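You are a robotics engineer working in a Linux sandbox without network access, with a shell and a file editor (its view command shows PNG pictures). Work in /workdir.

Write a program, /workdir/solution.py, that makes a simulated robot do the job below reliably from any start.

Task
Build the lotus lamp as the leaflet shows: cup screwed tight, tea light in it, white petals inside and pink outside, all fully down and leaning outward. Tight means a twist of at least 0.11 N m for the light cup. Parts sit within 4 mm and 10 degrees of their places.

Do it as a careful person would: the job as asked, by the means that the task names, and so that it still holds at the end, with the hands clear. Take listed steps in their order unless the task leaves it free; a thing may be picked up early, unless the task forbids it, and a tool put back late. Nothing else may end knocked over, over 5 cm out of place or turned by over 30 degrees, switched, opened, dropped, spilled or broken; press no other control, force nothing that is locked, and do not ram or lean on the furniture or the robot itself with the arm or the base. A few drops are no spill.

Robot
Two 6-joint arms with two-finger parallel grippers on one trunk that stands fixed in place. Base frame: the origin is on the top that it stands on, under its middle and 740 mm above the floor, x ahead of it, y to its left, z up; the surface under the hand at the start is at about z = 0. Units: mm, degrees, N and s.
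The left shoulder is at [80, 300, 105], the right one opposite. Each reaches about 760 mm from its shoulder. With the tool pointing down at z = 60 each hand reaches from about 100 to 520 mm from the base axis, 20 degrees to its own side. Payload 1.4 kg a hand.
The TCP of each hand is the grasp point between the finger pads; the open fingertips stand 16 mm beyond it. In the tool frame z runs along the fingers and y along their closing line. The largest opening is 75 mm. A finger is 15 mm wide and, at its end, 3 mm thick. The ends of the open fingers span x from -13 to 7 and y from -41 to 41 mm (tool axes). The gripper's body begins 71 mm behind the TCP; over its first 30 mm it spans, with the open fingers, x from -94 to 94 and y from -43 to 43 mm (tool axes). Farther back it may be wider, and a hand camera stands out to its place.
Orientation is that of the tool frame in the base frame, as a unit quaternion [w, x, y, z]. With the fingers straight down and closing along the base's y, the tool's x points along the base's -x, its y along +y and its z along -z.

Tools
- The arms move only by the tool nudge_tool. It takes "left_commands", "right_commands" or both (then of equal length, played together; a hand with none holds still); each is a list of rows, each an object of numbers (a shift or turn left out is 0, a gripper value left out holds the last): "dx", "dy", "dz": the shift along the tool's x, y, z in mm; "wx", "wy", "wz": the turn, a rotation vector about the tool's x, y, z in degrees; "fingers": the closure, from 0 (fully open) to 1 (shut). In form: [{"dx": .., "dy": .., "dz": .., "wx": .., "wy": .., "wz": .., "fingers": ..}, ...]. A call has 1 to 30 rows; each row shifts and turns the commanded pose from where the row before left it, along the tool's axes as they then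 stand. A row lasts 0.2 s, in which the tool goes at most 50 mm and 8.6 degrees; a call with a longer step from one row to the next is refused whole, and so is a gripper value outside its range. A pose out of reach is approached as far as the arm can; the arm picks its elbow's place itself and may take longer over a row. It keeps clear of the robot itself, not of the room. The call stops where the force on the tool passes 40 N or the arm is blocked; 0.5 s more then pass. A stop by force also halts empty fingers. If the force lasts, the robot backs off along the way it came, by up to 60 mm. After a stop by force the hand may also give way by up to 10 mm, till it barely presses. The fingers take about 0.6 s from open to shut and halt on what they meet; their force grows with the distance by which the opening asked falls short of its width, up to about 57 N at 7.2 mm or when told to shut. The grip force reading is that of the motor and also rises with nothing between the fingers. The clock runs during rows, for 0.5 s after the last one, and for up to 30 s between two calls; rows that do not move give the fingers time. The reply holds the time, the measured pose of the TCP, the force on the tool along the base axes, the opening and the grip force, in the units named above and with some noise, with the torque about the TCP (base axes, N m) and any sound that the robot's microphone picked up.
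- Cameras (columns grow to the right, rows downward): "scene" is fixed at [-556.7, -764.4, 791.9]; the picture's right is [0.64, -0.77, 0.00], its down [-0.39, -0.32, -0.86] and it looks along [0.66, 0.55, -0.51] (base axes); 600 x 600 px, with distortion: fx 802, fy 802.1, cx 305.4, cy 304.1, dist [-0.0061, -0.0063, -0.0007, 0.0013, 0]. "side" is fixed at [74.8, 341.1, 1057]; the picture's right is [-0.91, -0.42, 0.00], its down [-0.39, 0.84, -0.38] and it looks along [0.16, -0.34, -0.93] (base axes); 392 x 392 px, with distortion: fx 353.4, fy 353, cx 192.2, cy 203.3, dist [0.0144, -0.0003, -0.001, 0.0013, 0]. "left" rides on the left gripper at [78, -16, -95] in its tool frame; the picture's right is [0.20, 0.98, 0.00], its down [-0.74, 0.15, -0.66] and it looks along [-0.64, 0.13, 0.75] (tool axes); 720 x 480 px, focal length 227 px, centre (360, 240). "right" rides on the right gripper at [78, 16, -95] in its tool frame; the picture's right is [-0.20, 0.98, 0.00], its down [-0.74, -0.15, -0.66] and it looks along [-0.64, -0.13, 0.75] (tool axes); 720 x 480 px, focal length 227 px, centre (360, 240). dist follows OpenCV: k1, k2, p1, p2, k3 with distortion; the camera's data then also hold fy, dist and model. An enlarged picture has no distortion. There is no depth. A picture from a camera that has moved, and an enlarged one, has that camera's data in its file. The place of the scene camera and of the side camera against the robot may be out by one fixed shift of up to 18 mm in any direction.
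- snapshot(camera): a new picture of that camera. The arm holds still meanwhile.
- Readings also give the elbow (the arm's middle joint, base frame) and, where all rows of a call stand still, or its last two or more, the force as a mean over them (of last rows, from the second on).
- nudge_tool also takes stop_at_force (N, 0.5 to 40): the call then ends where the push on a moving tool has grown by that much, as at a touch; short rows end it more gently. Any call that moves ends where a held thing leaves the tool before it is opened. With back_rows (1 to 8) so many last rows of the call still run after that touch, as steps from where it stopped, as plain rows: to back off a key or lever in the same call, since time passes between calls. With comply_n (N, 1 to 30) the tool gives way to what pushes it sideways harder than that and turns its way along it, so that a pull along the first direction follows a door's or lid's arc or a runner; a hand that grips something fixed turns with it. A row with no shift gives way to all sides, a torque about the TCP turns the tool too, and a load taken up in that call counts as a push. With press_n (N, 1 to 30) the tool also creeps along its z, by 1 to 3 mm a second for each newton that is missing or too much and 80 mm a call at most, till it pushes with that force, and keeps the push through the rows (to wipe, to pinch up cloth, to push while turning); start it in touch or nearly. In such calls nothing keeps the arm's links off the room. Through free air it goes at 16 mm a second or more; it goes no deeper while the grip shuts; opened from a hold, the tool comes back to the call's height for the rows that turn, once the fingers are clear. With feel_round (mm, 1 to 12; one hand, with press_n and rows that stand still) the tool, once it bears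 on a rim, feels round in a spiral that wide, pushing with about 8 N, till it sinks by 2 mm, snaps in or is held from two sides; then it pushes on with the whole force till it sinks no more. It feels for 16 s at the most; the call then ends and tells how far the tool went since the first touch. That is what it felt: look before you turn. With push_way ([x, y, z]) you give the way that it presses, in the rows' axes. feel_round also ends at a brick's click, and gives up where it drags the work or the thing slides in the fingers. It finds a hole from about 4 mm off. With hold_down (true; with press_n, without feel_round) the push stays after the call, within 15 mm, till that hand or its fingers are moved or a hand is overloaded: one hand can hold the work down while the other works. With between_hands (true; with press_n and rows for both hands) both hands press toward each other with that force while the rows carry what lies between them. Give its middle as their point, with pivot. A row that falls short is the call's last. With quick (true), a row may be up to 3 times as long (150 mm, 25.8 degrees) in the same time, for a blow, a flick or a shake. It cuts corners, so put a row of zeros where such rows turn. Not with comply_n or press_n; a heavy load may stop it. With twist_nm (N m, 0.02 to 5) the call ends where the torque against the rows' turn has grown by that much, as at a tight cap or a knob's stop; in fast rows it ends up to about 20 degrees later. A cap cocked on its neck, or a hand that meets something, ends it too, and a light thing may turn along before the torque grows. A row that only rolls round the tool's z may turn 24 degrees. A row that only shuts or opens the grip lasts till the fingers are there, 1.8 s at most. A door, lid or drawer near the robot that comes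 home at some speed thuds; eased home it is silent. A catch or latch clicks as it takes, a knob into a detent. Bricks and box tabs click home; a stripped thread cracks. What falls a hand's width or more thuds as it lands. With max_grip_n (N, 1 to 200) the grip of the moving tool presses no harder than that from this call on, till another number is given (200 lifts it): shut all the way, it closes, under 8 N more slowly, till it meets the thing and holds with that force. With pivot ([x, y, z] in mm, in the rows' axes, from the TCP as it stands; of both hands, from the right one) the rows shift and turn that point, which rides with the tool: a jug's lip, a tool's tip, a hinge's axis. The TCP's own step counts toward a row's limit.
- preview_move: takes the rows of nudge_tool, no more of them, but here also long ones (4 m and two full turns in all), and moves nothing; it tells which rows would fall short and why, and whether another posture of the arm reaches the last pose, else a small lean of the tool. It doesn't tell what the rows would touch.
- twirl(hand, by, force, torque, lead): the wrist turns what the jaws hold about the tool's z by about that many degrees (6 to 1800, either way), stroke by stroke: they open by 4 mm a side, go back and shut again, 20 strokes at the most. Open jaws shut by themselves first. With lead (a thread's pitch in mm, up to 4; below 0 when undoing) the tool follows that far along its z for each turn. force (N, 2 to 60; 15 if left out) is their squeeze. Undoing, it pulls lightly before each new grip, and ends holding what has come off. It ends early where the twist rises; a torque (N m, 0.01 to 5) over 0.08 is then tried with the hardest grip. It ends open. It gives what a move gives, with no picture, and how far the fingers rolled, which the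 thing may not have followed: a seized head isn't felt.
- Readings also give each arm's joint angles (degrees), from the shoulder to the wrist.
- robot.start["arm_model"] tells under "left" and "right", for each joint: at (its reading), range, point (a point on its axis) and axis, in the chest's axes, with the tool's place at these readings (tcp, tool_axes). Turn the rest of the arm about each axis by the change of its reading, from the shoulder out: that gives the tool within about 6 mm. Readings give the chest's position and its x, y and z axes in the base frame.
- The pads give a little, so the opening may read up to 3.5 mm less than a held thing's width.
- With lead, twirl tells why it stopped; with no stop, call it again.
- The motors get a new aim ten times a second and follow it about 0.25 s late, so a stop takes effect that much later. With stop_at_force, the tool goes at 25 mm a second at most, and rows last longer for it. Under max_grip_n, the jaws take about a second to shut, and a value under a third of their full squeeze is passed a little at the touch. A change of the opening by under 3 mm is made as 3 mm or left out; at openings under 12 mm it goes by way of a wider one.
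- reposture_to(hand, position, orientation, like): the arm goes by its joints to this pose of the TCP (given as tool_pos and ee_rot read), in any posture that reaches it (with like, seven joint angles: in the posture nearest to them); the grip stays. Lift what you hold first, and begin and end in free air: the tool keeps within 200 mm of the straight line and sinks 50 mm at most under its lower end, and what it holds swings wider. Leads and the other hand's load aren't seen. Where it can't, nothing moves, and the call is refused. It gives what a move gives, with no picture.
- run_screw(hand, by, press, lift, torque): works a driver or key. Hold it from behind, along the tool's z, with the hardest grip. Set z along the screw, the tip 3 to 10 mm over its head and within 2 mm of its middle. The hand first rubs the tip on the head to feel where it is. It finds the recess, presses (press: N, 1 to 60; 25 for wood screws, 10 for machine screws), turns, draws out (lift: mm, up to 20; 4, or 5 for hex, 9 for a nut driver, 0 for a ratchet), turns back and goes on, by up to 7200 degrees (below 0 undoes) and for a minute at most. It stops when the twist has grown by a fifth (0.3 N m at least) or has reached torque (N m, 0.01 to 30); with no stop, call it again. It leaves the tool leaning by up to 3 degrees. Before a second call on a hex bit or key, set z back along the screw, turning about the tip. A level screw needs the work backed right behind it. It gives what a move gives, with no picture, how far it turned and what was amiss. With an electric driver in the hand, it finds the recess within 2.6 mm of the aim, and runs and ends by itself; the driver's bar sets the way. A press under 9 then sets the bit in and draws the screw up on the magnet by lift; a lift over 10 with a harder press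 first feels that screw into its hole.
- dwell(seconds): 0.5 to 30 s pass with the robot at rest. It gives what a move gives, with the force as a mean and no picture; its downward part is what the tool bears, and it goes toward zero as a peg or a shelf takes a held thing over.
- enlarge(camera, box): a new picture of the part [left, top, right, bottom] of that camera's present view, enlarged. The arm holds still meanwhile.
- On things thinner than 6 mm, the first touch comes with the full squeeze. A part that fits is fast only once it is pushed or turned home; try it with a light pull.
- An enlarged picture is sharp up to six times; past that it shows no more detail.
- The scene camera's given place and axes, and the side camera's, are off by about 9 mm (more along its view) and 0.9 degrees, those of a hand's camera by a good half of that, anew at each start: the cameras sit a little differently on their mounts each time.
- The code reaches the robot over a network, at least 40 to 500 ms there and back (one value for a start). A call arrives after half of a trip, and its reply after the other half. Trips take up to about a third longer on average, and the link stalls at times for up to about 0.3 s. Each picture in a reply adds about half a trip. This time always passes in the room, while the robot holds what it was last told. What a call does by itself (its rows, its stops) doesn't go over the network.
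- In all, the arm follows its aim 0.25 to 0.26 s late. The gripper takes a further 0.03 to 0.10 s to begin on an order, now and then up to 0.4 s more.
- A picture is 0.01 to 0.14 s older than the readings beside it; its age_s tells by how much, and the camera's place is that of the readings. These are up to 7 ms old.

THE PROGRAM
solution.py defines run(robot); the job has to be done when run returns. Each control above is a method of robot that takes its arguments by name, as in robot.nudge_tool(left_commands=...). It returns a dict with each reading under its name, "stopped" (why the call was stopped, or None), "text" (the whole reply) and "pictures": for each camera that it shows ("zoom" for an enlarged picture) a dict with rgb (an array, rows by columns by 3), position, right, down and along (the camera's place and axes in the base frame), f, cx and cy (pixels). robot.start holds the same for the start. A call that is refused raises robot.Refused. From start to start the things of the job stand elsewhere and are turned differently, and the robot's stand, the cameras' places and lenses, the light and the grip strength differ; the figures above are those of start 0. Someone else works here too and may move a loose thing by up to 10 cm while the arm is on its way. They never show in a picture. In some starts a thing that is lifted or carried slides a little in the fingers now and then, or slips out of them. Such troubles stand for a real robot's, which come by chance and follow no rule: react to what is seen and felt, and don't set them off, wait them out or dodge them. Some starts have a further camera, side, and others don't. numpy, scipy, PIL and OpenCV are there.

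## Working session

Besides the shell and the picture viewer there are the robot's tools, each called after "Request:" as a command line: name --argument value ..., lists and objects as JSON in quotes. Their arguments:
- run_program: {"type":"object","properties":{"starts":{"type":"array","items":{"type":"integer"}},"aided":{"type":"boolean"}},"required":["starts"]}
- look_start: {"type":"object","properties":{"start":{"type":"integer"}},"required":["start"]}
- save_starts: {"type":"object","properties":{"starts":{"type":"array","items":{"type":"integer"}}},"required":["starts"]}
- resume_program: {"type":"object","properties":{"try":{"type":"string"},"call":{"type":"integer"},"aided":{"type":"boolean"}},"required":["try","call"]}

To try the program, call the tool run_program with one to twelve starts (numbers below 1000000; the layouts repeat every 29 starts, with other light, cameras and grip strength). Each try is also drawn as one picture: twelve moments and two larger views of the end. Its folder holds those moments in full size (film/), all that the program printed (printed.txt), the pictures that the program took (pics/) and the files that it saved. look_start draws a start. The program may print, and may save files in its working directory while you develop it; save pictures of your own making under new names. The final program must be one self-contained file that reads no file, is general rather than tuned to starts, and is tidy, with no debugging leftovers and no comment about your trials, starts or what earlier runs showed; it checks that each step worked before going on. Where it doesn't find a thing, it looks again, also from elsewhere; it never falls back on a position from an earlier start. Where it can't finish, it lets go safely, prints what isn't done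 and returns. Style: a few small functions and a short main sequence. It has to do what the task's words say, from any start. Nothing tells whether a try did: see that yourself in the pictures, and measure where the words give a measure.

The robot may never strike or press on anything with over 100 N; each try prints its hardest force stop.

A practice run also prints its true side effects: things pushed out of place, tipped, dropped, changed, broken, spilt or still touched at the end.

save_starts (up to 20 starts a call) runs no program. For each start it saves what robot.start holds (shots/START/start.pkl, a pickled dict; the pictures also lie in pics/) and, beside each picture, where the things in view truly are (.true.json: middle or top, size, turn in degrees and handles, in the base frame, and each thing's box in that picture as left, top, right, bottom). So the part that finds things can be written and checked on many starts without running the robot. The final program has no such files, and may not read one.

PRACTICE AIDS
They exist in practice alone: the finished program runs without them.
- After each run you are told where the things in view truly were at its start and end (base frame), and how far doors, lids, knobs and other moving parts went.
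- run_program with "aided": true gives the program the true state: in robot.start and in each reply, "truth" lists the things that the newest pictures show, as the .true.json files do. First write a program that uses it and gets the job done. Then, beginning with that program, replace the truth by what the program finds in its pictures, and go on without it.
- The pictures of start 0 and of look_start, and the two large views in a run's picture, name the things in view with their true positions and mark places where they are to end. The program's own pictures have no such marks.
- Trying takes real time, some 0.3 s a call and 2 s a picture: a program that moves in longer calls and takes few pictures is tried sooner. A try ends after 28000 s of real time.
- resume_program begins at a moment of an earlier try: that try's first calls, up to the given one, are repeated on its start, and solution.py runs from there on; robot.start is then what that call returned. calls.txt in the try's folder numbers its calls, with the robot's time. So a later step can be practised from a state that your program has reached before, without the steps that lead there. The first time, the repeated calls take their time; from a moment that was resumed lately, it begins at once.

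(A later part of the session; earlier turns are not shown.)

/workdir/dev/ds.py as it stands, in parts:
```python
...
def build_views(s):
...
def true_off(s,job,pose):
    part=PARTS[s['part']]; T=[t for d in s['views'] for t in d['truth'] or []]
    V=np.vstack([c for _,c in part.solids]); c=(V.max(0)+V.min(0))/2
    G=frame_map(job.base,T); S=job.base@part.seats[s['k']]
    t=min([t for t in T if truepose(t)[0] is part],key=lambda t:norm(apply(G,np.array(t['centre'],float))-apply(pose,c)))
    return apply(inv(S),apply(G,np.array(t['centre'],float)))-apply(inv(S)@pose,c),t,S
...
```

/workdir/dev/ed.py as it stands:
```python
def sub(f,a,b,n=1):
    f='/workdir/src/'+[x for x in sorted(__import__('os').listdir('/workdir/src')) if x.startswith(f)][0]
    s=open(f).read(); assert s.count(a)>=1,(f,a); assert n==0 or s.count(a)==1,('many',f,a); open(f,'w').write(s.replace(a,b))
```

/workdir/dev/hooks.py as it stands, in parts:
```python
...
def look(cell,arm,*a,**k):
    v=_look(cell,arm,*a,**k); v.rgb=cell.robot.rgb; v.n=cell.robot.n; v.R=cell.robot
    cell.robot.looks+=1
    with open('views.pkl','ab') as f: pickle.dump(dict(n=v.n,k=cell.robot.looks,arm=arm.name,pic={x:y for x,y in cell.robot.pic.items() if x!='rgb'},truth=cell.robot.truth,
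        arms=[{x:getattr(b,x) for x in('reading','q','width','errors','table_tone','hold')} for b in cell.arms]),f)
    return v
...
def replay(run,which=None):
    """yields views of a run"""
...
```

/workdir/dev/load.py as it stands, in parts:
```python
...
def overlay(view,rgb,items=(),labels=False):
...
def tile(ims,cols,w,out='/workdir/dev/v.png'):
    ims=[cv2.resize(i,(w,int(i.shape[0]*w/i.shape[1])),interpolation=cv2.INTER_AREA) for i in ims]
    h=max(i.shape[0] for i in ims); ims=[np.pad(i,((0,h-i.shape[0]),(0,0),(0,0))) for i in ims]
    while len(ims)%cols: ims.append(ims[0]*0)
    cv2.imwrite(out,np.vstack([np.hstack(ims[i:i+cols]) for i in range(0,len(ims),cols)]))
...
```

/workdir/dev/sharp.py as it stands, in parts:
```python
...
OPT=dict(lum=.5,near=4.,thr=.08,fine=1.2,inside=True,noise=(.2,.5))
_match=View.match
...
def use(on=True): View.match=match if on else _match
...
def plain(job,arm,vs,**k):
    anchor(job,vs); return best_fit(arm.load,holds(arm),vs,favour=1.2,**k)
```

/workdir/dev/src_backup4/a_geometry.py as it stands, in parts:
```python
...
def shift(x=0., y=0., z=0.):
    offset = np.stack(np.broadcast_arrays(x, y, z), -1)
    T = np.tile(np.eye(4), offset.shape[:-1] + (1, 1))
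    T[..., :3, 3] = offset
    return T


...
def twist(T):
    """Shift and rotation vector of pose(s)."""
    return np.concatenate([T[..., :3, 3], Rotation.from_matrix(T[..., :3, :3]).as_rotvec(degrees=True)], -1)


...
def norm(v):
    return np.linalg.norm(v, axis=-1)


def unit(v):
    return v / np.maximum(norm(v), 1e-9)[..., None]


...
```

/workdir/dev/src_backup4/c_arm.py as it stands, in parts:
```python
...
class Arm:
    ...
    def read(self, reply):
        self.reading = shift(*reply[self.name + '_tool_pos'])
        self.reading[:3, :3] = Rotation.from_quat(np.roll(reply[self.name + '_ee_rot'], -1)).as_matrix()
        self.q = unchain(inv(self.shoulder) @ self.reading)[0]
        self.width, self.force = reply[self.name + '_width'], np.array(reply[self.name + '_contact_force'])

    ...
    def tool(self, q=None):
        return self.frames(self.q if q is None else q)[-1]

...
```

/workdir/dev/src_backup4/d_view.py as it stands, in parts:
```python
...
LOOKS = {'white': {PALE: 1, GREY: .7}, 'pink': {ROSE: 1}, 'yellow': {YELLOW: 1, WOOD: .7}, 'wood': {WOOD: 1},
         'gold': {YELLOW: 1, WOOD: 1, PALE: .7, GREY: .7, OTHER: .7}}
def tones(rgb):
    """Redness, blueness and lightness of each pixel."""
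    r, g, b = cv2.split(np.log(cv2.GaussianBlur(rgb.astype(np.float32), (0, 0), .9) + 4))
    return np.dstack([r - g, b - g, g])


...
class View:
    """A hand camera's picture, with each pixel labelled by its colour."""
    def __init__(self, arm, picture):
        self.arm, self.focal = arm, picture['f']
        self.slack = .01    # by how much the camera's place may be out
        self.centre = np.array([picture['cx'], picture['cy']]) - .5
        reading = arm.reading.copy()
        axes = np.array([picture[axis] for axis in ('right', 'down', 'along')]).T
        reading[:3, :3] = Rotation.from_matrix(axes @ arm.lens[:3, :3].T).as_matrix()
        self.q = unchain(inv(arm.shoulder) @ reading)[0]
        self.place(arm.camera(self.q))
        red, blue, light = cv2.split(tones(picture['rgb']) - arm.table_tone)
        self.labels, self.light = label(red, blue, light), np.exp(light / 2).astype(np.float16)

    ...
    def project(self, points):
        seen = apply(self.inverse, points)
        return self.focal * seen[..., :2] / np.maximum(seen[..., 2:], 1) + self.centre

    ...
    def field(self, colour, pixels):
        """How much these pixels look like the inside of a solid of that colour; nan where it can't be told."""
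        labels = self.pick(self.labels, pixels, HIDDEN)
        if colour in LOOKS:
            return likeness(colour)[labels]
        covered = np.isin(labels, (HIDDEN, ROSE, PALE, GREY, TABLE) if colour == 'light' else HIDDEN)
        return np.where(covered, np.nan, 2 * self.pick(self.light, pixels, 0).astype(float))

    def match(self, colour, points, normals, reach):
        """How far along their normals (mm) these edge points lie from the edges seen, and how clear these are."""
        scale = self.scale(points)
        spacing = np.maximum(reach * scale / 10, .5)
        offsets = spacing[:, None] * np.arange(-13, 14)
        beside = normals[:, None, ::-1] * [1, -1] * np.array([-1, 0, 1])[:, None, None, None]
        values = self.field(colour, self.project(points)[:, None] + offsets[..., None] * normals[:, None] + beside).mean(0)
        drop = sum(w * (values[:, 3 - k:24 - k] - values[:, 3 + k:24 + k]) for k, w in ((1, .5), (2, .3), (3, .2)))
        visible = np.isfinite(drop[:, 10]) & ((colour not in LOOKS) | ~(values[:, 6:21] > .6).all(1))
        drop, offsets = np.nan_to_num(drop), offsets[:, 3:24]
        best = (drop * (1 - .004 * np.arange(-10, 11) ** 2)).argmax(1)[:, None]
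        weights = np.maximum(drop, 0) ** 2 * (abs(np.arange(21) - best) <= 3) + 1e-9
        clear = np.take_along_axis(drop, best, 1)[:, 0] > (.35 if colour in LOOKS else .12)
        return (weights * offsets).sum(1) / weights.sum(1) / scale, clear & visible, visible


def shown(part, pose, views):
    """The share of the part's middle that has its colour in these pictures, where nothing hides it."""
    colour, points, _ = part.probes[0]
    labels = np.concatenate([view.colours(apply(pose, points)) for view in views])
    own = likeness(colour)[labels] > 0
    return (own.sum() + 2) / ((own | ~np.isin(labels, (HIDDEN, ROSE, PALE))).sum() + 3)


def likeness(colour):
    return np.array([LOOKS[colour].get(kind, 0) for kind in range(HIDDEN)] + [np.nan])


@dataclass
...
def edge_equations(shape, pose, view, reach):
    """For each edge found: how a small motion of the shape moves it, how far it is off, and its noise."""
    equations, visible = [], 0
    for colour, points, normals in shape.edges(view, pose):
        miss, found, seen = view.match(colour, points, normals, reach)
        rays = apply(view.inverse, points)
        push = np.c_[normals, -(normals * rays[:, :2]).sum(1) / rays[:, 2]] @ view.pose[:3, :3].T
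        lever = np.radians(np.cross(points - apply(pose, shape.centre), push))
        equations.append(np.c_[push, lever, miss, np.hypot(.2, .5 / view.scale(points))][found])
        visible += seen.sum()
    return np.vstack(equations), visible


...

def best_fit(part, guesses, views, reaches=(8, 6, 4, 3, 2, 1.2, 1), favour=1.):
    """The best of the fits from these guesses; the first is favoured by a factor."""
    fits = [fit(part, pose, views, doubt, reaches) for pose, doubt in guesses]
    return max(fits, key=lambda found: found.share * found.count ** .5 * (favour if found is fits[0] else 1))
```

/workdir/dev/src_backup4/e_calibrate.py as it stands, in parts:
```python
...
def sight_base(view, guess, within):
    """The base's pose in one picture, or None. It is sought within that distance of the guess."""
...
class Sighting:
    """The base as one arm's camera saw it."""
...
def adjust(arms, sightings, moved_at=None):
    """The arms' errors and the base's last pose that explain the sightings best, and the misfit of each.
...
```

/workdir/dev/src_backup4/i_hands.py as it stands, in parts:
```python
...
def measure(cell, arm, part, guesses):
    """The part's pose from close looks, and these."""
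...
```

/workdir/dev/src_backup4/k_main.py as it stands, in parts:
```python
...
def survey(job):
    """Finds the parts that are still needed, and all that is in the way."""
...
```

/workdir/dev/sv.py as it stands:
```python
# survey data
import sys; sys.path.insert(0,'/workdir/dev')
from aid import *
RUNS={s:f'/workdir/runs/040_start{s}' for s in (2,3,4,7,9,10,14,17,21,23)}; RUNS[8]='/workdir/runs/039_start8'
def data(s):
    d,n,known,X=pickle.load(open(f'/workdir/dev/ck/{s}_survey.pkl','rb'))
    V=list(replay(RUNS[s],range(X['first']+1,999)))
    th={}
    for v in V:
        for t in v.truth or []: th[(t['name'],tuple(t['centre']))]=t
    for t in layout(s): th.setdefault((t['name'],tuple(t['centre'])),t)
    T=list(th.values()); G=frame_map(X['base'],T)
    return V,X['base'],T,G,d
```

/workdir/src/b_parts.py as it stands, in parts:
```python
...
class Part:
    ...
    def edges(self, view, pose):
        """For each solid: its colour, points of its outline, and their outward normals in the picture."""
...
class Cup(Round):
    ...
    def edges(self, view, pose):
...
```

```bash
cd /workdir/dev && cat > sharp2.py <<'E'
from sharp import *
import sharp
def match(self,colour,points,normals,reach):
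    if reach>OPT['fine'] or not len(points): return sharp._match(self,colour,points,normals,reach)
    scale=self.scale(points); spacing=np.maximum(reach*scale/OPT.get('div',10),.5); offsets=spacing[:,None]*np.arange(-13,14)
    beside=normals[:,None,::-1]*[1,-1]*np.array([-1.5,0,1.5])[:,None,None,None]
    pixels=self.project(points)[:,None]+offsets[...,None]*normals[:,None]+beside
    values=self.field(colour,pixels).mean(0)
    rgb=cv2.remap(self.rgb,np.clip(pixels,-9,9999).reshape(-1,27,2).astype(np.float32),None,cv2.INTER_LINEAR).reshape(3,-1,27,3).mean(0)
    fall=lambda v:sum(w*(v[:,3-k:24-k]-v[:,3+k:24+k]) for k,w in ((1,.3),(2,.4),(3,.3)))
    d=fall(rgb); drop=fall(values)
    u=unit(rgb[:,3:24]+4)
    along=(d*u).sum(-1); d=norm(d-(1-OPT['lum'])*along[...,None]*u)/norm(rgb.mean(1)+15)[:,None]
    seen=np.isfinite(drop[:,10]); k=np.arange(-10,11)
    inside=np.nan_to_num(values); inside=(inside[:,:21]+np.c_[inside[:,:2],inside[:,:19]])/2
    peak=(d>=np.roll(d,1,1))&(d>=np.roll(d,-1,1))&(abs(k)<10)&np.isfinite(drop)&((inside>.3) if colour in LOOKS else along>0)
    score=(np.minimum(d,OPT.get('cap',9))+OPT.get('bonus',0)*np.nan_to_num(ndimage.maximum_filter1d(drop,5,1)).clip(0))*peak*(d>OPT['thr'])/(1+(k/OPT['near'])**2)
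    best=score.argmax(1)[:,None]; top=np.take_along_axis(d,best,1)
    w=np.maximum(d-.5*top,0)*(abs(np.arange(21)-best)<=3)+1e-9
    clear=(score.max(1)>0)&seen
    return (w*offsets[:,3:24]).sum(1)/w.sum(1)/scale,clear,seen&(clear|(colour not in LOOKS)|~(values[:,6:21]>.6).all(1))
def use2(): View.match=match
def gross(D,name,measure,rows=False):
    out=[]; t0=time.time(); bad=[]
    for i,s in D:
        job,arm,vs=build_views(s)
        try: f=measure(job,arm,vs)
        except Trouble: continue
        e,t,S=true_off(s,job,f.pose); out.append([*e,f.count,f.share])
        if norm(e)>2: bad.append('%d:%.0f/%.2f'%(i,norm(e),f.share))
    o=np.array(out); g=norm(o[:,:3])<2
    print(name,'mean',o[g,:3].mean(0).round(2),'sd',o[g,:3].std(0).round(3),'n %d sh %.2f'%tuple(np.median(o[:,3:5],0)),'sh5%% %.2f'%np.percentile(o[g,4],5),'bad',len(bad),' '.join(bad),'%.0fs'%(time.time()-t0),flush=True)
def allp(): return list(enumerate(s for s in pickle.load(open('/workdir/dev/ds045b.pkl','rb')) if s['part'] in('white','pink') and s['old'] is not None))
E
cat > t36.py <<'E'
from sharp2 import *
D=allp(); R=(8,6,4,3,2,1.3,1,1,1,1); m=lambda *a:plain(*a,reaches=R)
if sys.argv[1]=='a':
    use(); OPT['base']=1; gross(D,'sharp1',m)
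    use2(); gross(D,'sharp2',m)
    OPT['fine']=3; OPT['near']=6; gross(D,'sharp2 fine3 near6',m)
else:
    use2(); OPT.update(fine=9,near=10,bonus=.3,cap=.25); gross(D,'all bonus',m)
    OPT.update(fine=9,near=6,bonus=.15,cap=.25); gross(D,'all bonus .15 near 6',m)
    OPT.update(fine=4,near=6,bonus=.15,cap=.25); gross(D,'4 bonus .15 near 6',m)
E
(python t36.py a > o1.txt & python t36.py b > o2.txt; wait); cat o1.txt o2.txt
```

```text
sharp1 mean [-0.09  0.22 -0.13] sd [0.51 0.5  0.39] n 166 sh 0.88 sh5% 0.75 bad 12 8:6/0.81 9:5/0.68 25:4/0.49 108:8/0.61 109:10/0.49 110:8/0.41 123:5/0.45 136:7/0.40 144:2/0.83 149:2/0.65 177:2/0.57 180:3/0.72 81s
sharp2 mean [-0.09  0.23 -0.13] sd [0.52 0.52 0.4 ] n 163 sh 0.85 sh5% 0.71 bad 12 7:4/0.65 8:6/0.74 9:5/0.63 58:4/0.66 108:10/0.52 109:10/0.42 110:8/0.33 136:7/0.42 144:6/0.73 146:3/0.80 177:2/0.58 181:2/0.64 82s
sharp2 fine3 near6 mean [-0.1   0.22 -0.12] sd [0.5  0.51 0.41] n 163 sh 0.85 sh5% 0.73 bad 12 7:4/0.63 8:6/0.75 9:5/0.60 108:10/0.53 109:10/0.41 110:8/0.39 136:4/0.50 144:6/0.72 177:2/0.53 180:2/0.66 181:3/0.63 210:2/0.81 85s
all bonus mean [-0.09  0.22 -0.13] sd [0.5  0.48 0.39] n 162 sh 0.85 sh5% 0.71 bad 6 85:3/0.73 109:4/0.46 177:2/0.54 180:2/0.63 181:4/0.62 210:2/0.78 99s
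all bonus .15 near 6 mean [-0.09  0.21 -0.13] sd [0.49 0.5  0.39] n 163 sh 0.86 sh5% 0.72 bad 5 109:9/0.40 110:3/0.48 180:2/0.67 181:3/0.70 210:2/0.80 96s
4 bonus .15 near 6 mean [-0.08  0.22 -0.13] sd [0.51 0.51 0.41] n 163 sh 0.85 sh5% 0.72 bad 8 108:8/0.48 109:12/0.37 110:8/0.36 144:6/0.72 177:2/0.55 180:2/0.64 181:3/0.70 210:2/0.79 84s
```

```bash
cd /workdir/dev && cat > t37.py <<'E'
from sharp2 import *
D=allp(); use2(); OPT.update(fine=9,near=6,bonus=.15,cap=.25); ims=[]
for i in map(int,sys.argv[1:]):
    s=D[i][1]; job,arm,vs=build_views(s); f=plain(job,arm,vs,reaches=(8,6,4,3,2,1.3,1,1,1,1)); e,t,S=true_off(s,job,f.pose)
    print(i,s['run'],s['n'],s['tries'],e,t['tilt'],'seen',twist(inv(S)@f.pose),'believed',twist(inv(S)@arm.tool()@arm.hold),[v.slack for v in vs])
    for v,d in zip(vs,f.shifts): ims.append(overlay(v,v.rgb,[(BASE,job.base),(arm.load,shift(*d)@f.pose)]))
tile(ims,3,660)
E
python t37.py 109 180 181 210
```

```text
109 045_start117 372 2 [ 5.92  1.08 -6.73] 6 seen [ 3.97  0.2  25.78  2.57 -1.45 -1.12] believed [ 3.02  0.14 28.46  0.02 -0.46  0.18] [0.2, 0.2, 0.2]
180 045_start121 421 2 [-1.8   0.72 -0.79] 2 seen [-0.49 -2.98 30.48 -1.5  -0.26  1.9 ] believed [-1.67  0.89 28.78 -0.08 -0.1  -0.06] [1.5, 0.2, 0.2]
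181 045_start121 432 3 [-2.51  1.44 -1.68] 4 seen [-1.7  -3.63 29.68 -3.07  0.28  3.53] believed [-1.76  0.95 29.42 -0.08 -0.18 -0.28] [1.5, 0.2, 0.2]
210 045_start123 474 3 [-1.13  1.89  0.38] 3 seen [ 1.6  -2.36 31.33 -1.56  0.27 -0.06] believed [ 0.13 -0.69 29.61 -0.03  0.06 -0.64] [0.2, 0.2, 0.2]
```

View /workdir/dev/v.png

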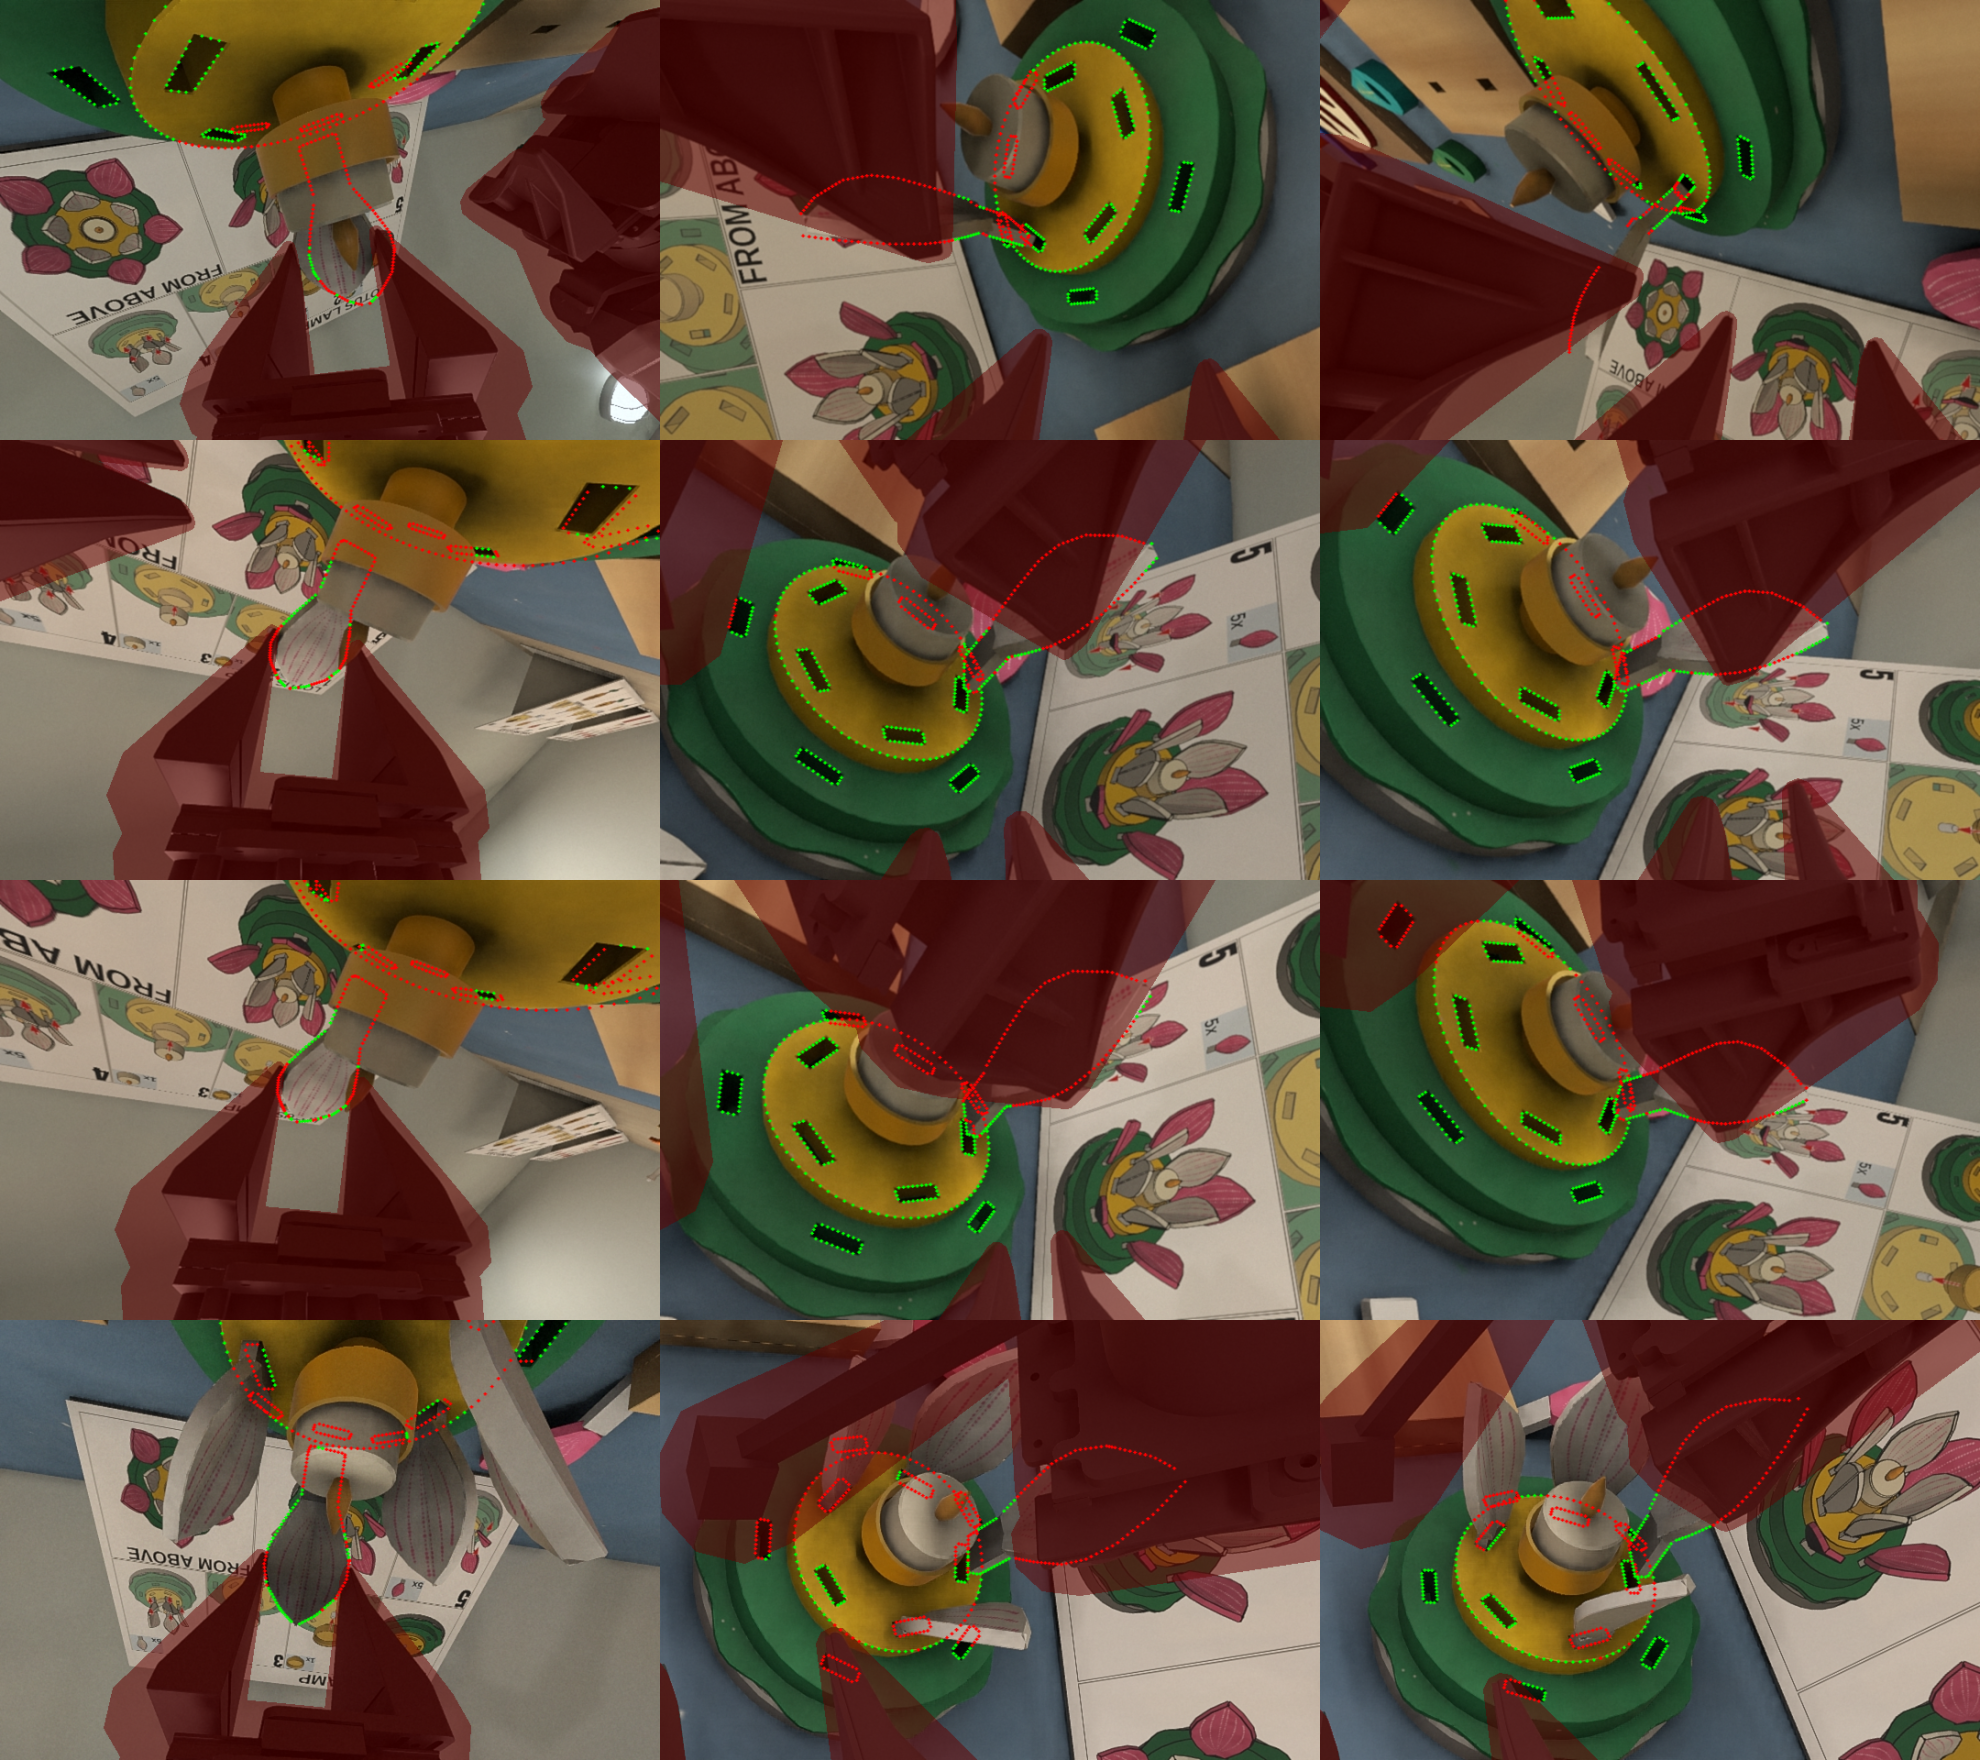

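```bash
cd /workdir/dev && cat > t38.py <<'E'
import re,glob,numpy as np
np.set_printoptions(suppress=True,precision=2,linewidth=200)
R={1:[],2:[],3:[]}
for f in glob.glob('/workdir/runs/045_*/notes.txt'):
    for l in open(f):
        if '  sink' in l:
            P=np.array([x.split() for x in re.findall(r'\(([^)]*)\)',l.split('|')[0])],float)
            for k in range(1,len(P)): R[k].append(np.r_[P[k-1,:2],P[k,:2]])
for k,v in R.items():
    v=np.array(v); a,b=v[:,:2].ravel(),v[:,2:].ravel(); g=(a@b)/(a@a)
    print(k,len(v),'rms before',np.sqrt((a**2).mean()),'after',np.sqrt((b**2).mean()),'slope',g,'resid',np.sqrt(((b-g*a)**2).mean()))
    for lo,hi in((0,.5),(.5,1),(1,2),(2,9)):
        m=(abs(a)>=lo)&(abs(a)<hi)
        if m.any(): print('   ',lo,hi,m.sum(),'mean |a| %.2f'%abs(a[m]).mean(),'signed after %.2f sd %.2f'%((b*np.sign(a))[m].mean(),(b*np.sign(a))[m].std()))
E
python t38.py; grep -n "^#23[4-9] " -A1 ../runs/045_start114/log.txt | cut -c1-200
```

```text
1 213 rms before 1.5886702739828111 after 0.6166888715707856 slope -0.05078266692709061 resid 0.6113889105688962
    0 0.5 86 mean |a| 0.24 signed after -0.06 sd 0.61
    0.5 1 131 mean |a| 0.72 signed after 0.01 sd 0.56
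    1 2 122 mean |a| 1.38 signed after -0.18 sd 0.55
    2 9 87 mean |a| 2.83 signed after -0.13 sd 0.72
2 156 rms before 0.7088045189993121 after 0.5674391416594202 slope -0.24599681020733655 resid 0.5399856449849014
    0 0.5 129 mean |a| 0.23 signed after -0.10 sd 0.51
    0.5 1 136 mean |a| 0.66 signed after -0.12 sd 0.51
    1 2 44 mean |a| 1.24 signed after -0.36 sd 0.65
    2 9 3 mean |a| 2.23 signed after -0.60 sd 0.22
3 107 rms before 0.6686225203852734 after 0.6693210397153279 slope -0.37995191805163586 resid 0.6192350865579297
    0 0.5 87 mean |a| 0.23 signed after 0.01 sd 0.59
    0.5 1 95 mean |a| 0.65 signed after -0.23 sd 0.54
    1 2 30 mean |a| 1.13 signed after -0.31 sd 0.78
    2 9 2 mean |a| 2.10 signed after -2.20 sd 0.50
500:#235 t=566.3 nudge_tool left n=5  [349.6, 9.7, 113.5] F [0.9, -0.6, 1.1] M [0.03, 0.07, -0.04] w 43.5 18.8 
501-    lag [-2.05  0.84  1.17] [ 0.2   0.48 -0.92] q [-56.  11. 102.  38. -37. -45.]
502:#236 t=568.4 nudge_tool left n=5  [353.2, 7.7, 113.2] F [-1.2, 3.3, -1.3] M [-0.01, 0.01, -0.05] w 43.5 18.8 
503-    lag [-0.91 -0.21  1.97] [ 0.14  0.47 -0.45] q [-56.  12. 101.  38. -37. -45.]
504:#237 t=570.4 nudge_tool left n=5  [350.9, 9.9, 112.6] F [-0.5, -0.5, 2.2] M [0.0, 0.04, -0.04] w 43.5 19.1 
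505-    lag [-2.08  0.91  2.13] [ 0.07  0.47 -0.6 ] q [-56.  11. 102.  38. -37. -45.]
506:#238 t=572.4 nudge_tool left n=5  [352.3, 7.9, 111.8] F [-0.8, 1.4, 1.1] M [0.03, 0.03, -0.07] w 43.5 18.4 
507-    lag [-1.84 -0.06  1.52] [ 0.08  0.47 -0.6 ] q [-56.  12. 101.  38. -37. -45.]
508:#239 t=574.3 nudge_tool left n=4 {'stop_at_force': 20} [355.3, 7.8, 109.1] F [-0.5, -2.6, 6.9] M [0.05, 0.1, -0.02] w 43.5 18.4 
509-    lag [ 1.18 -0.1   5.7 ] [ 0.07 -1.03 -0.  ] q [-56.  12. 102.  36. -39. -45.]
```

```bash
cd /workdir/dev && cat t15.py fake.py | head -90
```

```text
from sv import *
def cmp(part,pose,T,G):
    c=[(t,G@truepose(t)[1]) for t in T if truepose(t)[0] is part]
    t,P=min(c,key=lambda x:norm(apply(x[1],part.centre)-apply(pose,part.centre)))
    ang=apart(P,pose)[1] if part in(WHITE,PINK) else np.degrees(np.arccos(pose[2,2]))
    d=norm(apply(P,part.centre)-apply(pose,part.centre))
    return f'{d:.0f}/{ang:.0f}' if d<40 else ','.join(map(str,apply(pose,part.centre).astype(int)))
if __name__=='__main__':
  ims=[]
  for s in map(int,sys.argv[1:]):
    V,base,T,G,d=data(s); SNAP[0]=False
    for v in V: v.slack=1.
    t=time.time()
    things,rest=read_table(V,apply(base,BASE.skin),base[1,3],[CUP,LIGHT]+[WHITE]*5+[PINK]*5)
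    print(s,round(time.time()-t,1),len(rest),len(things),' '.join(th.part.name[0]+cmp(th.part,th.pose,T,G) for th in things))
    pickle.dump((base,things,rest),open(f'/workdir/dev/ck/world{s}.pkl','wb'))
    im=np.zeros((400,640,3),np.uint8)
    def dots(P,c=None):
        for p in P[np.argsort(P[:,2])]:
            if p[2]<60 or c: cv2.circle(im,(int((base[1,3]+640-p[1])/2),int((800-p[0])/2)),1,c or (60+p[2]*6,60+p[2]*3,60),-1)
    dots(rest); dots(apply(base,BASE.skin),(0,200,0))
    for th in things: dots(th.skin(),{WHITE:(255,255,255),PINK:(160,80,255),CUP:(0,200,255),LIGHT:(255,255,0)}[th.part])
    cv2.putText(im,str(s),(5,395),0,1,(0,0,255),2); ims.append(im)
  tile(ims,3,600)
from load import *
class Fake:
    """kinematics only"""
    Refused=ValueError
    def __init__(s,n):
        s.start=pickle.load(open(f'/workdir/shots/{n}/start.pkl','rb')); s.T={}; s.w={}; s.t=0; s.n=0
        for h in('left','right'): s.T[h]=Arm(h,s.start).reading; s.w[h]=75.
    def reply(s):
        r=dict(stopped=None,time=s.t,text='')
        for h,T in s.T.items():
            r[h+'_tool_pos']=T[:3,3].copy(); r[h+'_ee_rot']=np.roll(Rotation.from_matrix(T[:3,:3]).as_quat(),1); r[h+'_width']=s.w[h]; r[h+'_contact_force']=[0,0,0]
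        return r
    def nudge_tool(s,**a):
        s.n+=1
        for h in s.T:
            rows=a.get(h+'_commands',()); assert len(rows)<=30
            for r in rows:
                x=np.array([r.get(k,0.) for k in('dx','dy','dz','wx','wy','wz')]); assert norm(x[:3])<=50 and norm(x[3:])<=8.6,x
                s.T[h]=s.T[h]@motion(x); s.t+=.2
                if 'fingers' in r: s.w[h]=75*(1-r['fingers'])
        s.t+=.5
        return s.reply()
    def say(s,*a): pass
    known={}
```

```bash
cd /workdir/dev && cat sv.py | head -40; (python t15.py 0 1 2 3 4 5 > o1.txt 2>&1 & python t15.py 6 7 8 9 10 11 > o2.txt 2>&1; wait); cat o1.txt o2.txt
```

```text
# survey data
import sys; sys.path.insert(0,'/workdir/dev')
from aid import *
RUNS={s:f'/workdir/runs/040_start{s}' for s in (2,3,4,7,9,10,14,17,21,23)}; RUNS[8]='/workdir/runs/039_start8'
def data(s):
    d,n,known,X=pickle.load(open(f'/workdir/dev/ck/{s}_survey.pkl','rb'))
    V=list(replay(RUNS[s],range(X['first']+1,999)))
    th={}
    for v in V:
        for t in v.truth or []: th[(t['name'],tuple(t['centre']))]=t
    for t in layout(s): th.setdefault((t['name'],tuple(t['centre'])),t)
    T=list(th.values()); G=frame_map(X['base'],T)
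    return V,X['base'],T,G,d
Traceback (most recent call last):
  File "/workdir/dev/t15.py", line 11, in <module>
    V,base,T,G,d=data(s); SNAP[0]=False
                 ~~~~^^^
  File "/workdir/dev/sv.py", line 6, in data
    d,n,known,X=pickle.load(open(f'/workdir/dev/ck/{s}_survey.pkl','rb'))
                            ~~~~^^^^^^^^^^^^^^^^^^^^^^^^^^^^^^^^^^^^^^^^
FileNotFoundError: [Errno 2] No such file or directory: '/workdir/dev/ck/0_survey.pkl'
Traceback (most recent call last):
  File "/workdir/dev/t15.py", line 11, in <module>
    V,base,T,G,d=data(s); SNAP[0]=False
                 ~~~~^^^
  File "/workdir/dev/sv.py", line 6, in data
    d,n,known,X=pickle.load(open(f'/workdir/dev/ck/{s}_survey.pkl','rb'))
                            ~~~~^^^^^^^^^^^^^^^^^^^^^^^^^^^^^^^^^^^^^^^^
FileNotFoundError: [Errno 2] No such file or directory: '/workdir/dev/ck/6_survey.pkl'
```

```bash
cd /workdir/dev && sed -i 's/    pickle.dump((base,things,rest).*/    if os.environ.get("SAVE"): pickle.dump((base,things,rest),open(f"\/workdir\/dev\/ck\/world{s}.pkl","wb"))/' t15.py && (python t15.py 2 3 4 7 8 9 > o1.txt 2>&1 & python t15.py 10 14 17 21 23 > o2.txt 2>&1; wait); cat o1.txt o2.txt | tee survey_old.txt
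cat > t39.py <<'E'
# calibration offline
from ds import *
import sys
for r in sys.argv[1:]:
    run=glob.glob('/workdir/runs/'+r)[0]
    n1=int([re.match(r'#(\d+)',l)[1] for l in open(run+'/notes.txt') if ' survey' in l][0])
    base=pickle.load(open(sorted(glob.glob(run+'/ck*survey.pkl'))[0],'rb'))[1]['base']
    S=[]; arms=None; sh=[]; miss=0
    for v in replay(run,range(n1+1)):
        arms=arms or v.cell.arms; v.arm=arms[v.arm.name=='right']
        if v.focal<230: continue
        f=sight_base(v,base,45)
        if f: S.append(Sighting.of(v,f)); sh.append(f.share)
        else: miss+=1
    cost,err,b,mis=adjust(arms,S)
    print(r,len(S),'missed',miss,'share %.2f min %.2f'%(np.mean(sh),min(sh)),'cost %.1f'%cost,'misfit mean %.2f max %.2f'%(mis.mean(),mis.max()),twist(b)[[0,1,5]],flush=True)
E
(python t39.py 045_start11{2,3,4,5,6,7} > o1.txt 2>&1 & python t39.py 045_start1{18,19,20,21,22,23} > o2.txt 2>&1; wait); cat o1.txt o2.txt | tee calib_old.txt
```

```text
2 24.0 33391 12 p3/9 p5/2 p2/6 p4/3 p3/2 t4/0 w7/7 w5/4 w2/2 w3/7 w5/9 c1/0
3 29.3 31917 12 p6/12 p4/7 p7/5 p2/11 p3/2 t3/0 w5/7 w6/14 w3/7 w4/3 w7/143 c5/0
4 29.0 34548 12 p5/7 p5/3 p4/3 p4/7 p3/1 t6/0 w6/11 w9/8 w5/5 w2/9 w20/169 c6/0
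7 32.0 33493 12 p3/7 p3/14 p3/4 p3/6 p11/178 t3/0 w7/10 w6/2 w4/4 w10/2 w2/4 c3/0
8 24.6 34178 12 p3/10 p2/4 p1/10 p1/10 p1/3 t4/0 w3/7 w5/8 w3/10 w5/7 w2/166 c3/0
9 13.3 34645 12 p4/1 p4/5 p5/3 p4/4 p3/13 t3/0 w4/22 w5/2 w2/3 w6/1 w2/6 c6/0
10 26.0 36870 12 p2/5 p5/2 p3/3 p2/1 p3/1 t3/0 w4/4 w6/1 w6/4 w3/5 w6/7 c6/0
14 29.4 31735 12 p6/7 p3/8 p3/4 p7/3 p3/6 t2/0 w4/8 w4/9 w3/6 w5/5 w4/13 c2/0
17 28.5 31903 12 p5/2 p3/4 p3/14 p3/5 p3/6 t4/0 w6/11 w6/16 w4/158 w10/15 w3/9 c5/0
21 30.1 32497 12 p6/3 p5/5 p4/5 p3/8 p5/4 t4/0 w7/17 w7/8 w5/4 w6/13 w4/5 c4/0
23 24.5 32472 12 p4/1 p2/5 p2/12 p5/4 p4/7 t3/0 w4/3 w5/3 w5/4 w6/9 w3/3 c4/0
045_start112 16 missed 0 share 0.94 min 0.87 cost 70.7 misfit mean 2.56 max 5.03 [381.66 108.84  28.11]
045_start113 15 missed 0 share 0.96 min 0.88 cost 55.4 misfit mean 2.31 max 3.62 [394.29 -80.61 -33.27]
045_start114 14 missed 2 share 0.96 min 0.88 cost 55.7 misfit mean 2.28 max 4.06 [391.95   2.53 -35.87]
045_start115 16 missed 0 share 0.95 min 0.87 cost 76.7 misfit mean 2.64 max 4.07 [382.46  19.75 -17.23]
045_start116 15 missed 1 share 0.96 min 0.88 cost 49.2 misfit mean 2.08 max 3.62 [385.16   4.32   3.67]
045_start117 16 missed 0 share 0.94 min 0.87 cost 72.4 misfit mean 2.55 max 4.94 [412.41 182.92 -32.8 ]
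045_start118 16 missed 0 share 0.94 min 0.87 cost 73.4 misfit mean 2.52 max 5.29 [427.42 106.6  -33.52]
045_start119 16 missed 0 share 0.95 min 0.86 cost 47.1 misfit mean 2.06 max 3.14 [ 393.33 -110.06  -32.35]
045_start120 16 missed 0 share 0.96 min 0.89 cost 72.9 misfit mean 2.59 max 5.28 [419.76 -90.46 -31.99]
045_start121 16 missed 0 share 0.95 min 0.89 cost 58.7 misfit mean 2.11 max 5.44 [442.2  221.79  18.7 ]
045_start122 16 missed 0 share 0.95 min 0.86 cost 40.5 misfit mean 1.76 max 3.16 [363.72  -4.13 -20.12]
045_start123 16 missed 0 share 0.96 min 0.87 cost 45.6 misfit mean 2.02 max 3.93 [417.89  36.12  -4.98]
```

```bash
cd /workdir/dev && python - <<'E'
from ed import sub
s=open('/workdir/src/d_view.py').read()
a=s.index("    def match(self"); b=s.index("def shown(")
new='''    def match(self, colour, points, normals, reach):
        """For each edge point: how far along its normal (mm) the edge lies, whether one is found, and whether one should be."""
        scale, steps = self.scale(points), np.arange(-10, 11)
        offsets = np.maximum(reach * scale / 10, .5)[:, None] * np.arange(-13, 14)
        beside = normals[:, None, ::-1] * [1, -1] * np.array([-1.5, 0, 1.5])[:, None, None, None]
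        pixels = np.clip(self.project(points)[:, None] + offsets[..., None] * normals[:, None] + beside, -9, 9999)
        like = self.field(colour, pixels).mean(0)
        rgb = cv2.remap(self.rgb, pixels.reshape(-1, 27, 2).astype(np.float32), None, cv2.INTER_LINEAR).reshape(3, -1, 27, 3).mean(0)
        change, hue, leaving = fall(rgb), unit(rgb[:, 3:24] + 4), fall(like)
        darker = (change * hue).sum(-1)
        contrast = norm(change - darker[..., None] * hue / 2) / norm(rgb.mean(1) + 15)[:, None]
        inside = np.nan_to_num(like[:, :21] + like[:, np.r_[0, 1, :19]]) > .6 if colour in LOOKS else darker > 0
        peaks = (contrast >= ndimage.maximum_filter1d(contrast, 3).clip(.08)) & (abs(steps) < 10) & np.isfinite(leaving) & inside
        merit = contrast.clip(0, .25) + .15 * ndimage.maximum_filter1d(np.nan_to_num(leaving).clip(0), 5)
        best = (peaks * merit / (1 + (steps / 6) ** 2)).argmax(1)[:, None]
        weights = (contrast - np.take_along_axis(contrast, best, 1) / 2).clip(0) * (abs(steps + 10 - best) <= 3) + 1e-9
        in_view = np.isfinite(leaving[:, 10])
        found = peaks.any(1) & in_view
        due = in_view & ((colour not in LOOKS) | ~(like[:, 6:21] > .6).all(1))
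        return (weights * offsets[:, 3:24]).sum(1) / weights.sum(1) / scale, found, found | due


def fall(values):
    """By how much values fall along lines of 27, at the middle 21."""
    return sum(w * (values[:, 3 - k:24 - k] - values[:, 3 + k:24 + k]) for k, w in ((1, .3), (2, .4), (3, .3)))


'''
open('/workdir/src/d_view.py','w').write(s[:a]+new+s[b:])
sub('d',"        self.arm, self.focal = arm, picture['f']\n","        self.arm, self.focal, self.rgb = arm, picture['f'], np.ascontiguousarray(picture['rgb'], np.uint8)\n")
sub('d',"tones(picture['rgb']) - arm.table_tone","tones(self.rgb) - arm.table_tone")
sub('d',"""    equations, visible = [], 0
    for colour, points, normals in shape.edges(view, pose):
""","""    equations, visible = [np.zeros((0, 8))], 0
    for colour, points, normals in shape.edges(view, pose):
        if not len(points):
            continue
""")
sub('d',"reaches=(8, 6, 4, 3, 2, 1.2, 1), favour","reaches=(8, 6, 4, 3, 2, 1.3, 1, 1, 1), favour")
E
sed -i 's/v.rgb=cell.robot.rgb; //' hooks.py
cat > t36.py <<'E'
from sharp2 import *
gross(allp(),'src',plain)
E
(python t36.py > o3.txt; python t39.py 045_start11{2,3,4,5,6,7} 045_start1{18,19,20,21,22,23} >> o3.txt 2>&1 ) & python t15.py 2 3 4 7 8 9 10 14 17 21 23 > o2.txt 2>&1; wait; cat o3.txt o2.txt
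```

```text
src mean [-0.09  0.21 -0.14] sd [0.49 0.49 0.4 ] n 163 sh 0.85 sh5% 0.72 bad 5 109:12/0.40 110:4/0.46 180:2/0.64 181:4/0.67 210:2/0.78 119s
045_start112 16 missed 0 share 0.95 min 0.87 cost 69.4 misfit mean 2.53 max 5.04 [381.67 108.86  28.12]
045_start113 15 missed 0 share 0.96 min 0.88 cost 54.7 misfit mean 2.28 max 3.62 [394.27 -80.63 -33.24]
045_start114 16 missed 0 share 0.96 min 0.88 cost 66.5 misfit mean 2.44 max 4.57 [392.91   3.2  -35.88]
045_start115 16 missed 0 share 0.96 min 0.86 cost 77.0 misfit mean 2.65 max 4.03 [382.46  19.76 -17.23]
045_start116 15 missed 1 share 0.96 min 0.87 cost 48.6 misfit mean 2.08 max 3.57 [385.12   4.32   3.65]
045_start117 16 missed 0 share 0.95 min 0.87 cost 72.2 misfit mean 2.54 max 4.84 [412.41 182.93 -32.79]
045_start118 16 missed 0 share 0.94 min 0.87 cost 73.6 misfit mean 2.52 max 5.40 [427.51 106.61 -33.5 ]
045_start119 16 missed 0 share 0.95 min 0.86 cost 46.9 misfit mean 2.05 max 3.22 [ 393.28 -110.1   -32.37]
045_start120 16 missed 0 share 0.97 min 0.88 cost 72.8 misfit mean 2.57 max 5.28 [419.77 -90.45 -31.99]
045_start121 15 missed 1 share 0.96 min 0.89 cost 56.8 misfit mean 2.12 max 5.54 [442.09 221.83  18.7 ]
045_start122 16 missed 0 share 0.95 min 0.86 cost 42.2 misfit mean 1.80 max 3.14 [363.75  -4.12 -20.13]
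045_start123 16 missed 0 share 0.96 min 0.87 cost 45.4 misfit mean 2.01 max 3.94 [417.92  36.1   -4.98]
2 24.5 33384 12 p2/1 p1/1 p1/1 p2/2 p2/3 t1/0 w2/2 w1/1 w1/0 w2/3 w2/2 c1/0
3 23.6 31916 12 p4/2 p4/4 p4/2 p1/2 p2/1 t3/0 w3/6 w4/1 w3/4 w3/1 w3/2 c3/0
4 25.9 34530 12 p3/3 p3/1 p2/1 p2/2 p2/0 t1/0 w3/2 w2/2 w6/8 w3/3 w13/176 c1/0
7 27.2 33491 12 p3/2 p2/15 p1/2 p1/1 p10/177 t1/0 w3/3 w1/1 w1/1 w2/1 w1/5 c2/0
8 24.2 34313 11 p1/1 p2/2 p1/6 p3/3 p2/2 t2/0 w2/4 w2/3 w2/2 w3/3 c2/0
9 30.4 34641 12 p3/2 p3/1 p1/2 p2/1 p1/15 t1/0 w1/2 w1/12 w2/3 w2/1 w3/1 c3/0
10 17.9 36870 12 p1/2 p1/2 p1/1 p1/1 p1/0 t1/0 w2/3 w1/6 w2/3 w2/3 w2/4 c2/0
14 18.0 31735 12 p1/4 p1/1 p1/2 p1/2 p1/1 t1/0 w1/5 w1/2 w2/3 w2/4 w1/1 c2/0
17 16.2 31894 12 p1/3 p2/2 p2/12 p1/1 p2/1 t2/0 w3/4 w2/3 w2/3 w4/1 w1/2 c4/0
21 15.4 32501 12 p2/4 p2/7 p2/4 p3/2 p2/1 t2/0 w5/4 w3/2 w3/3 w3/3 w4/3 c3/0
23 16.2 32472 12 p1/2 p2/1 p1/1 p3/1 p2/5 t1/0 w2/2 w2/4 w2/3 w2/3 w2/1 c2/0
```

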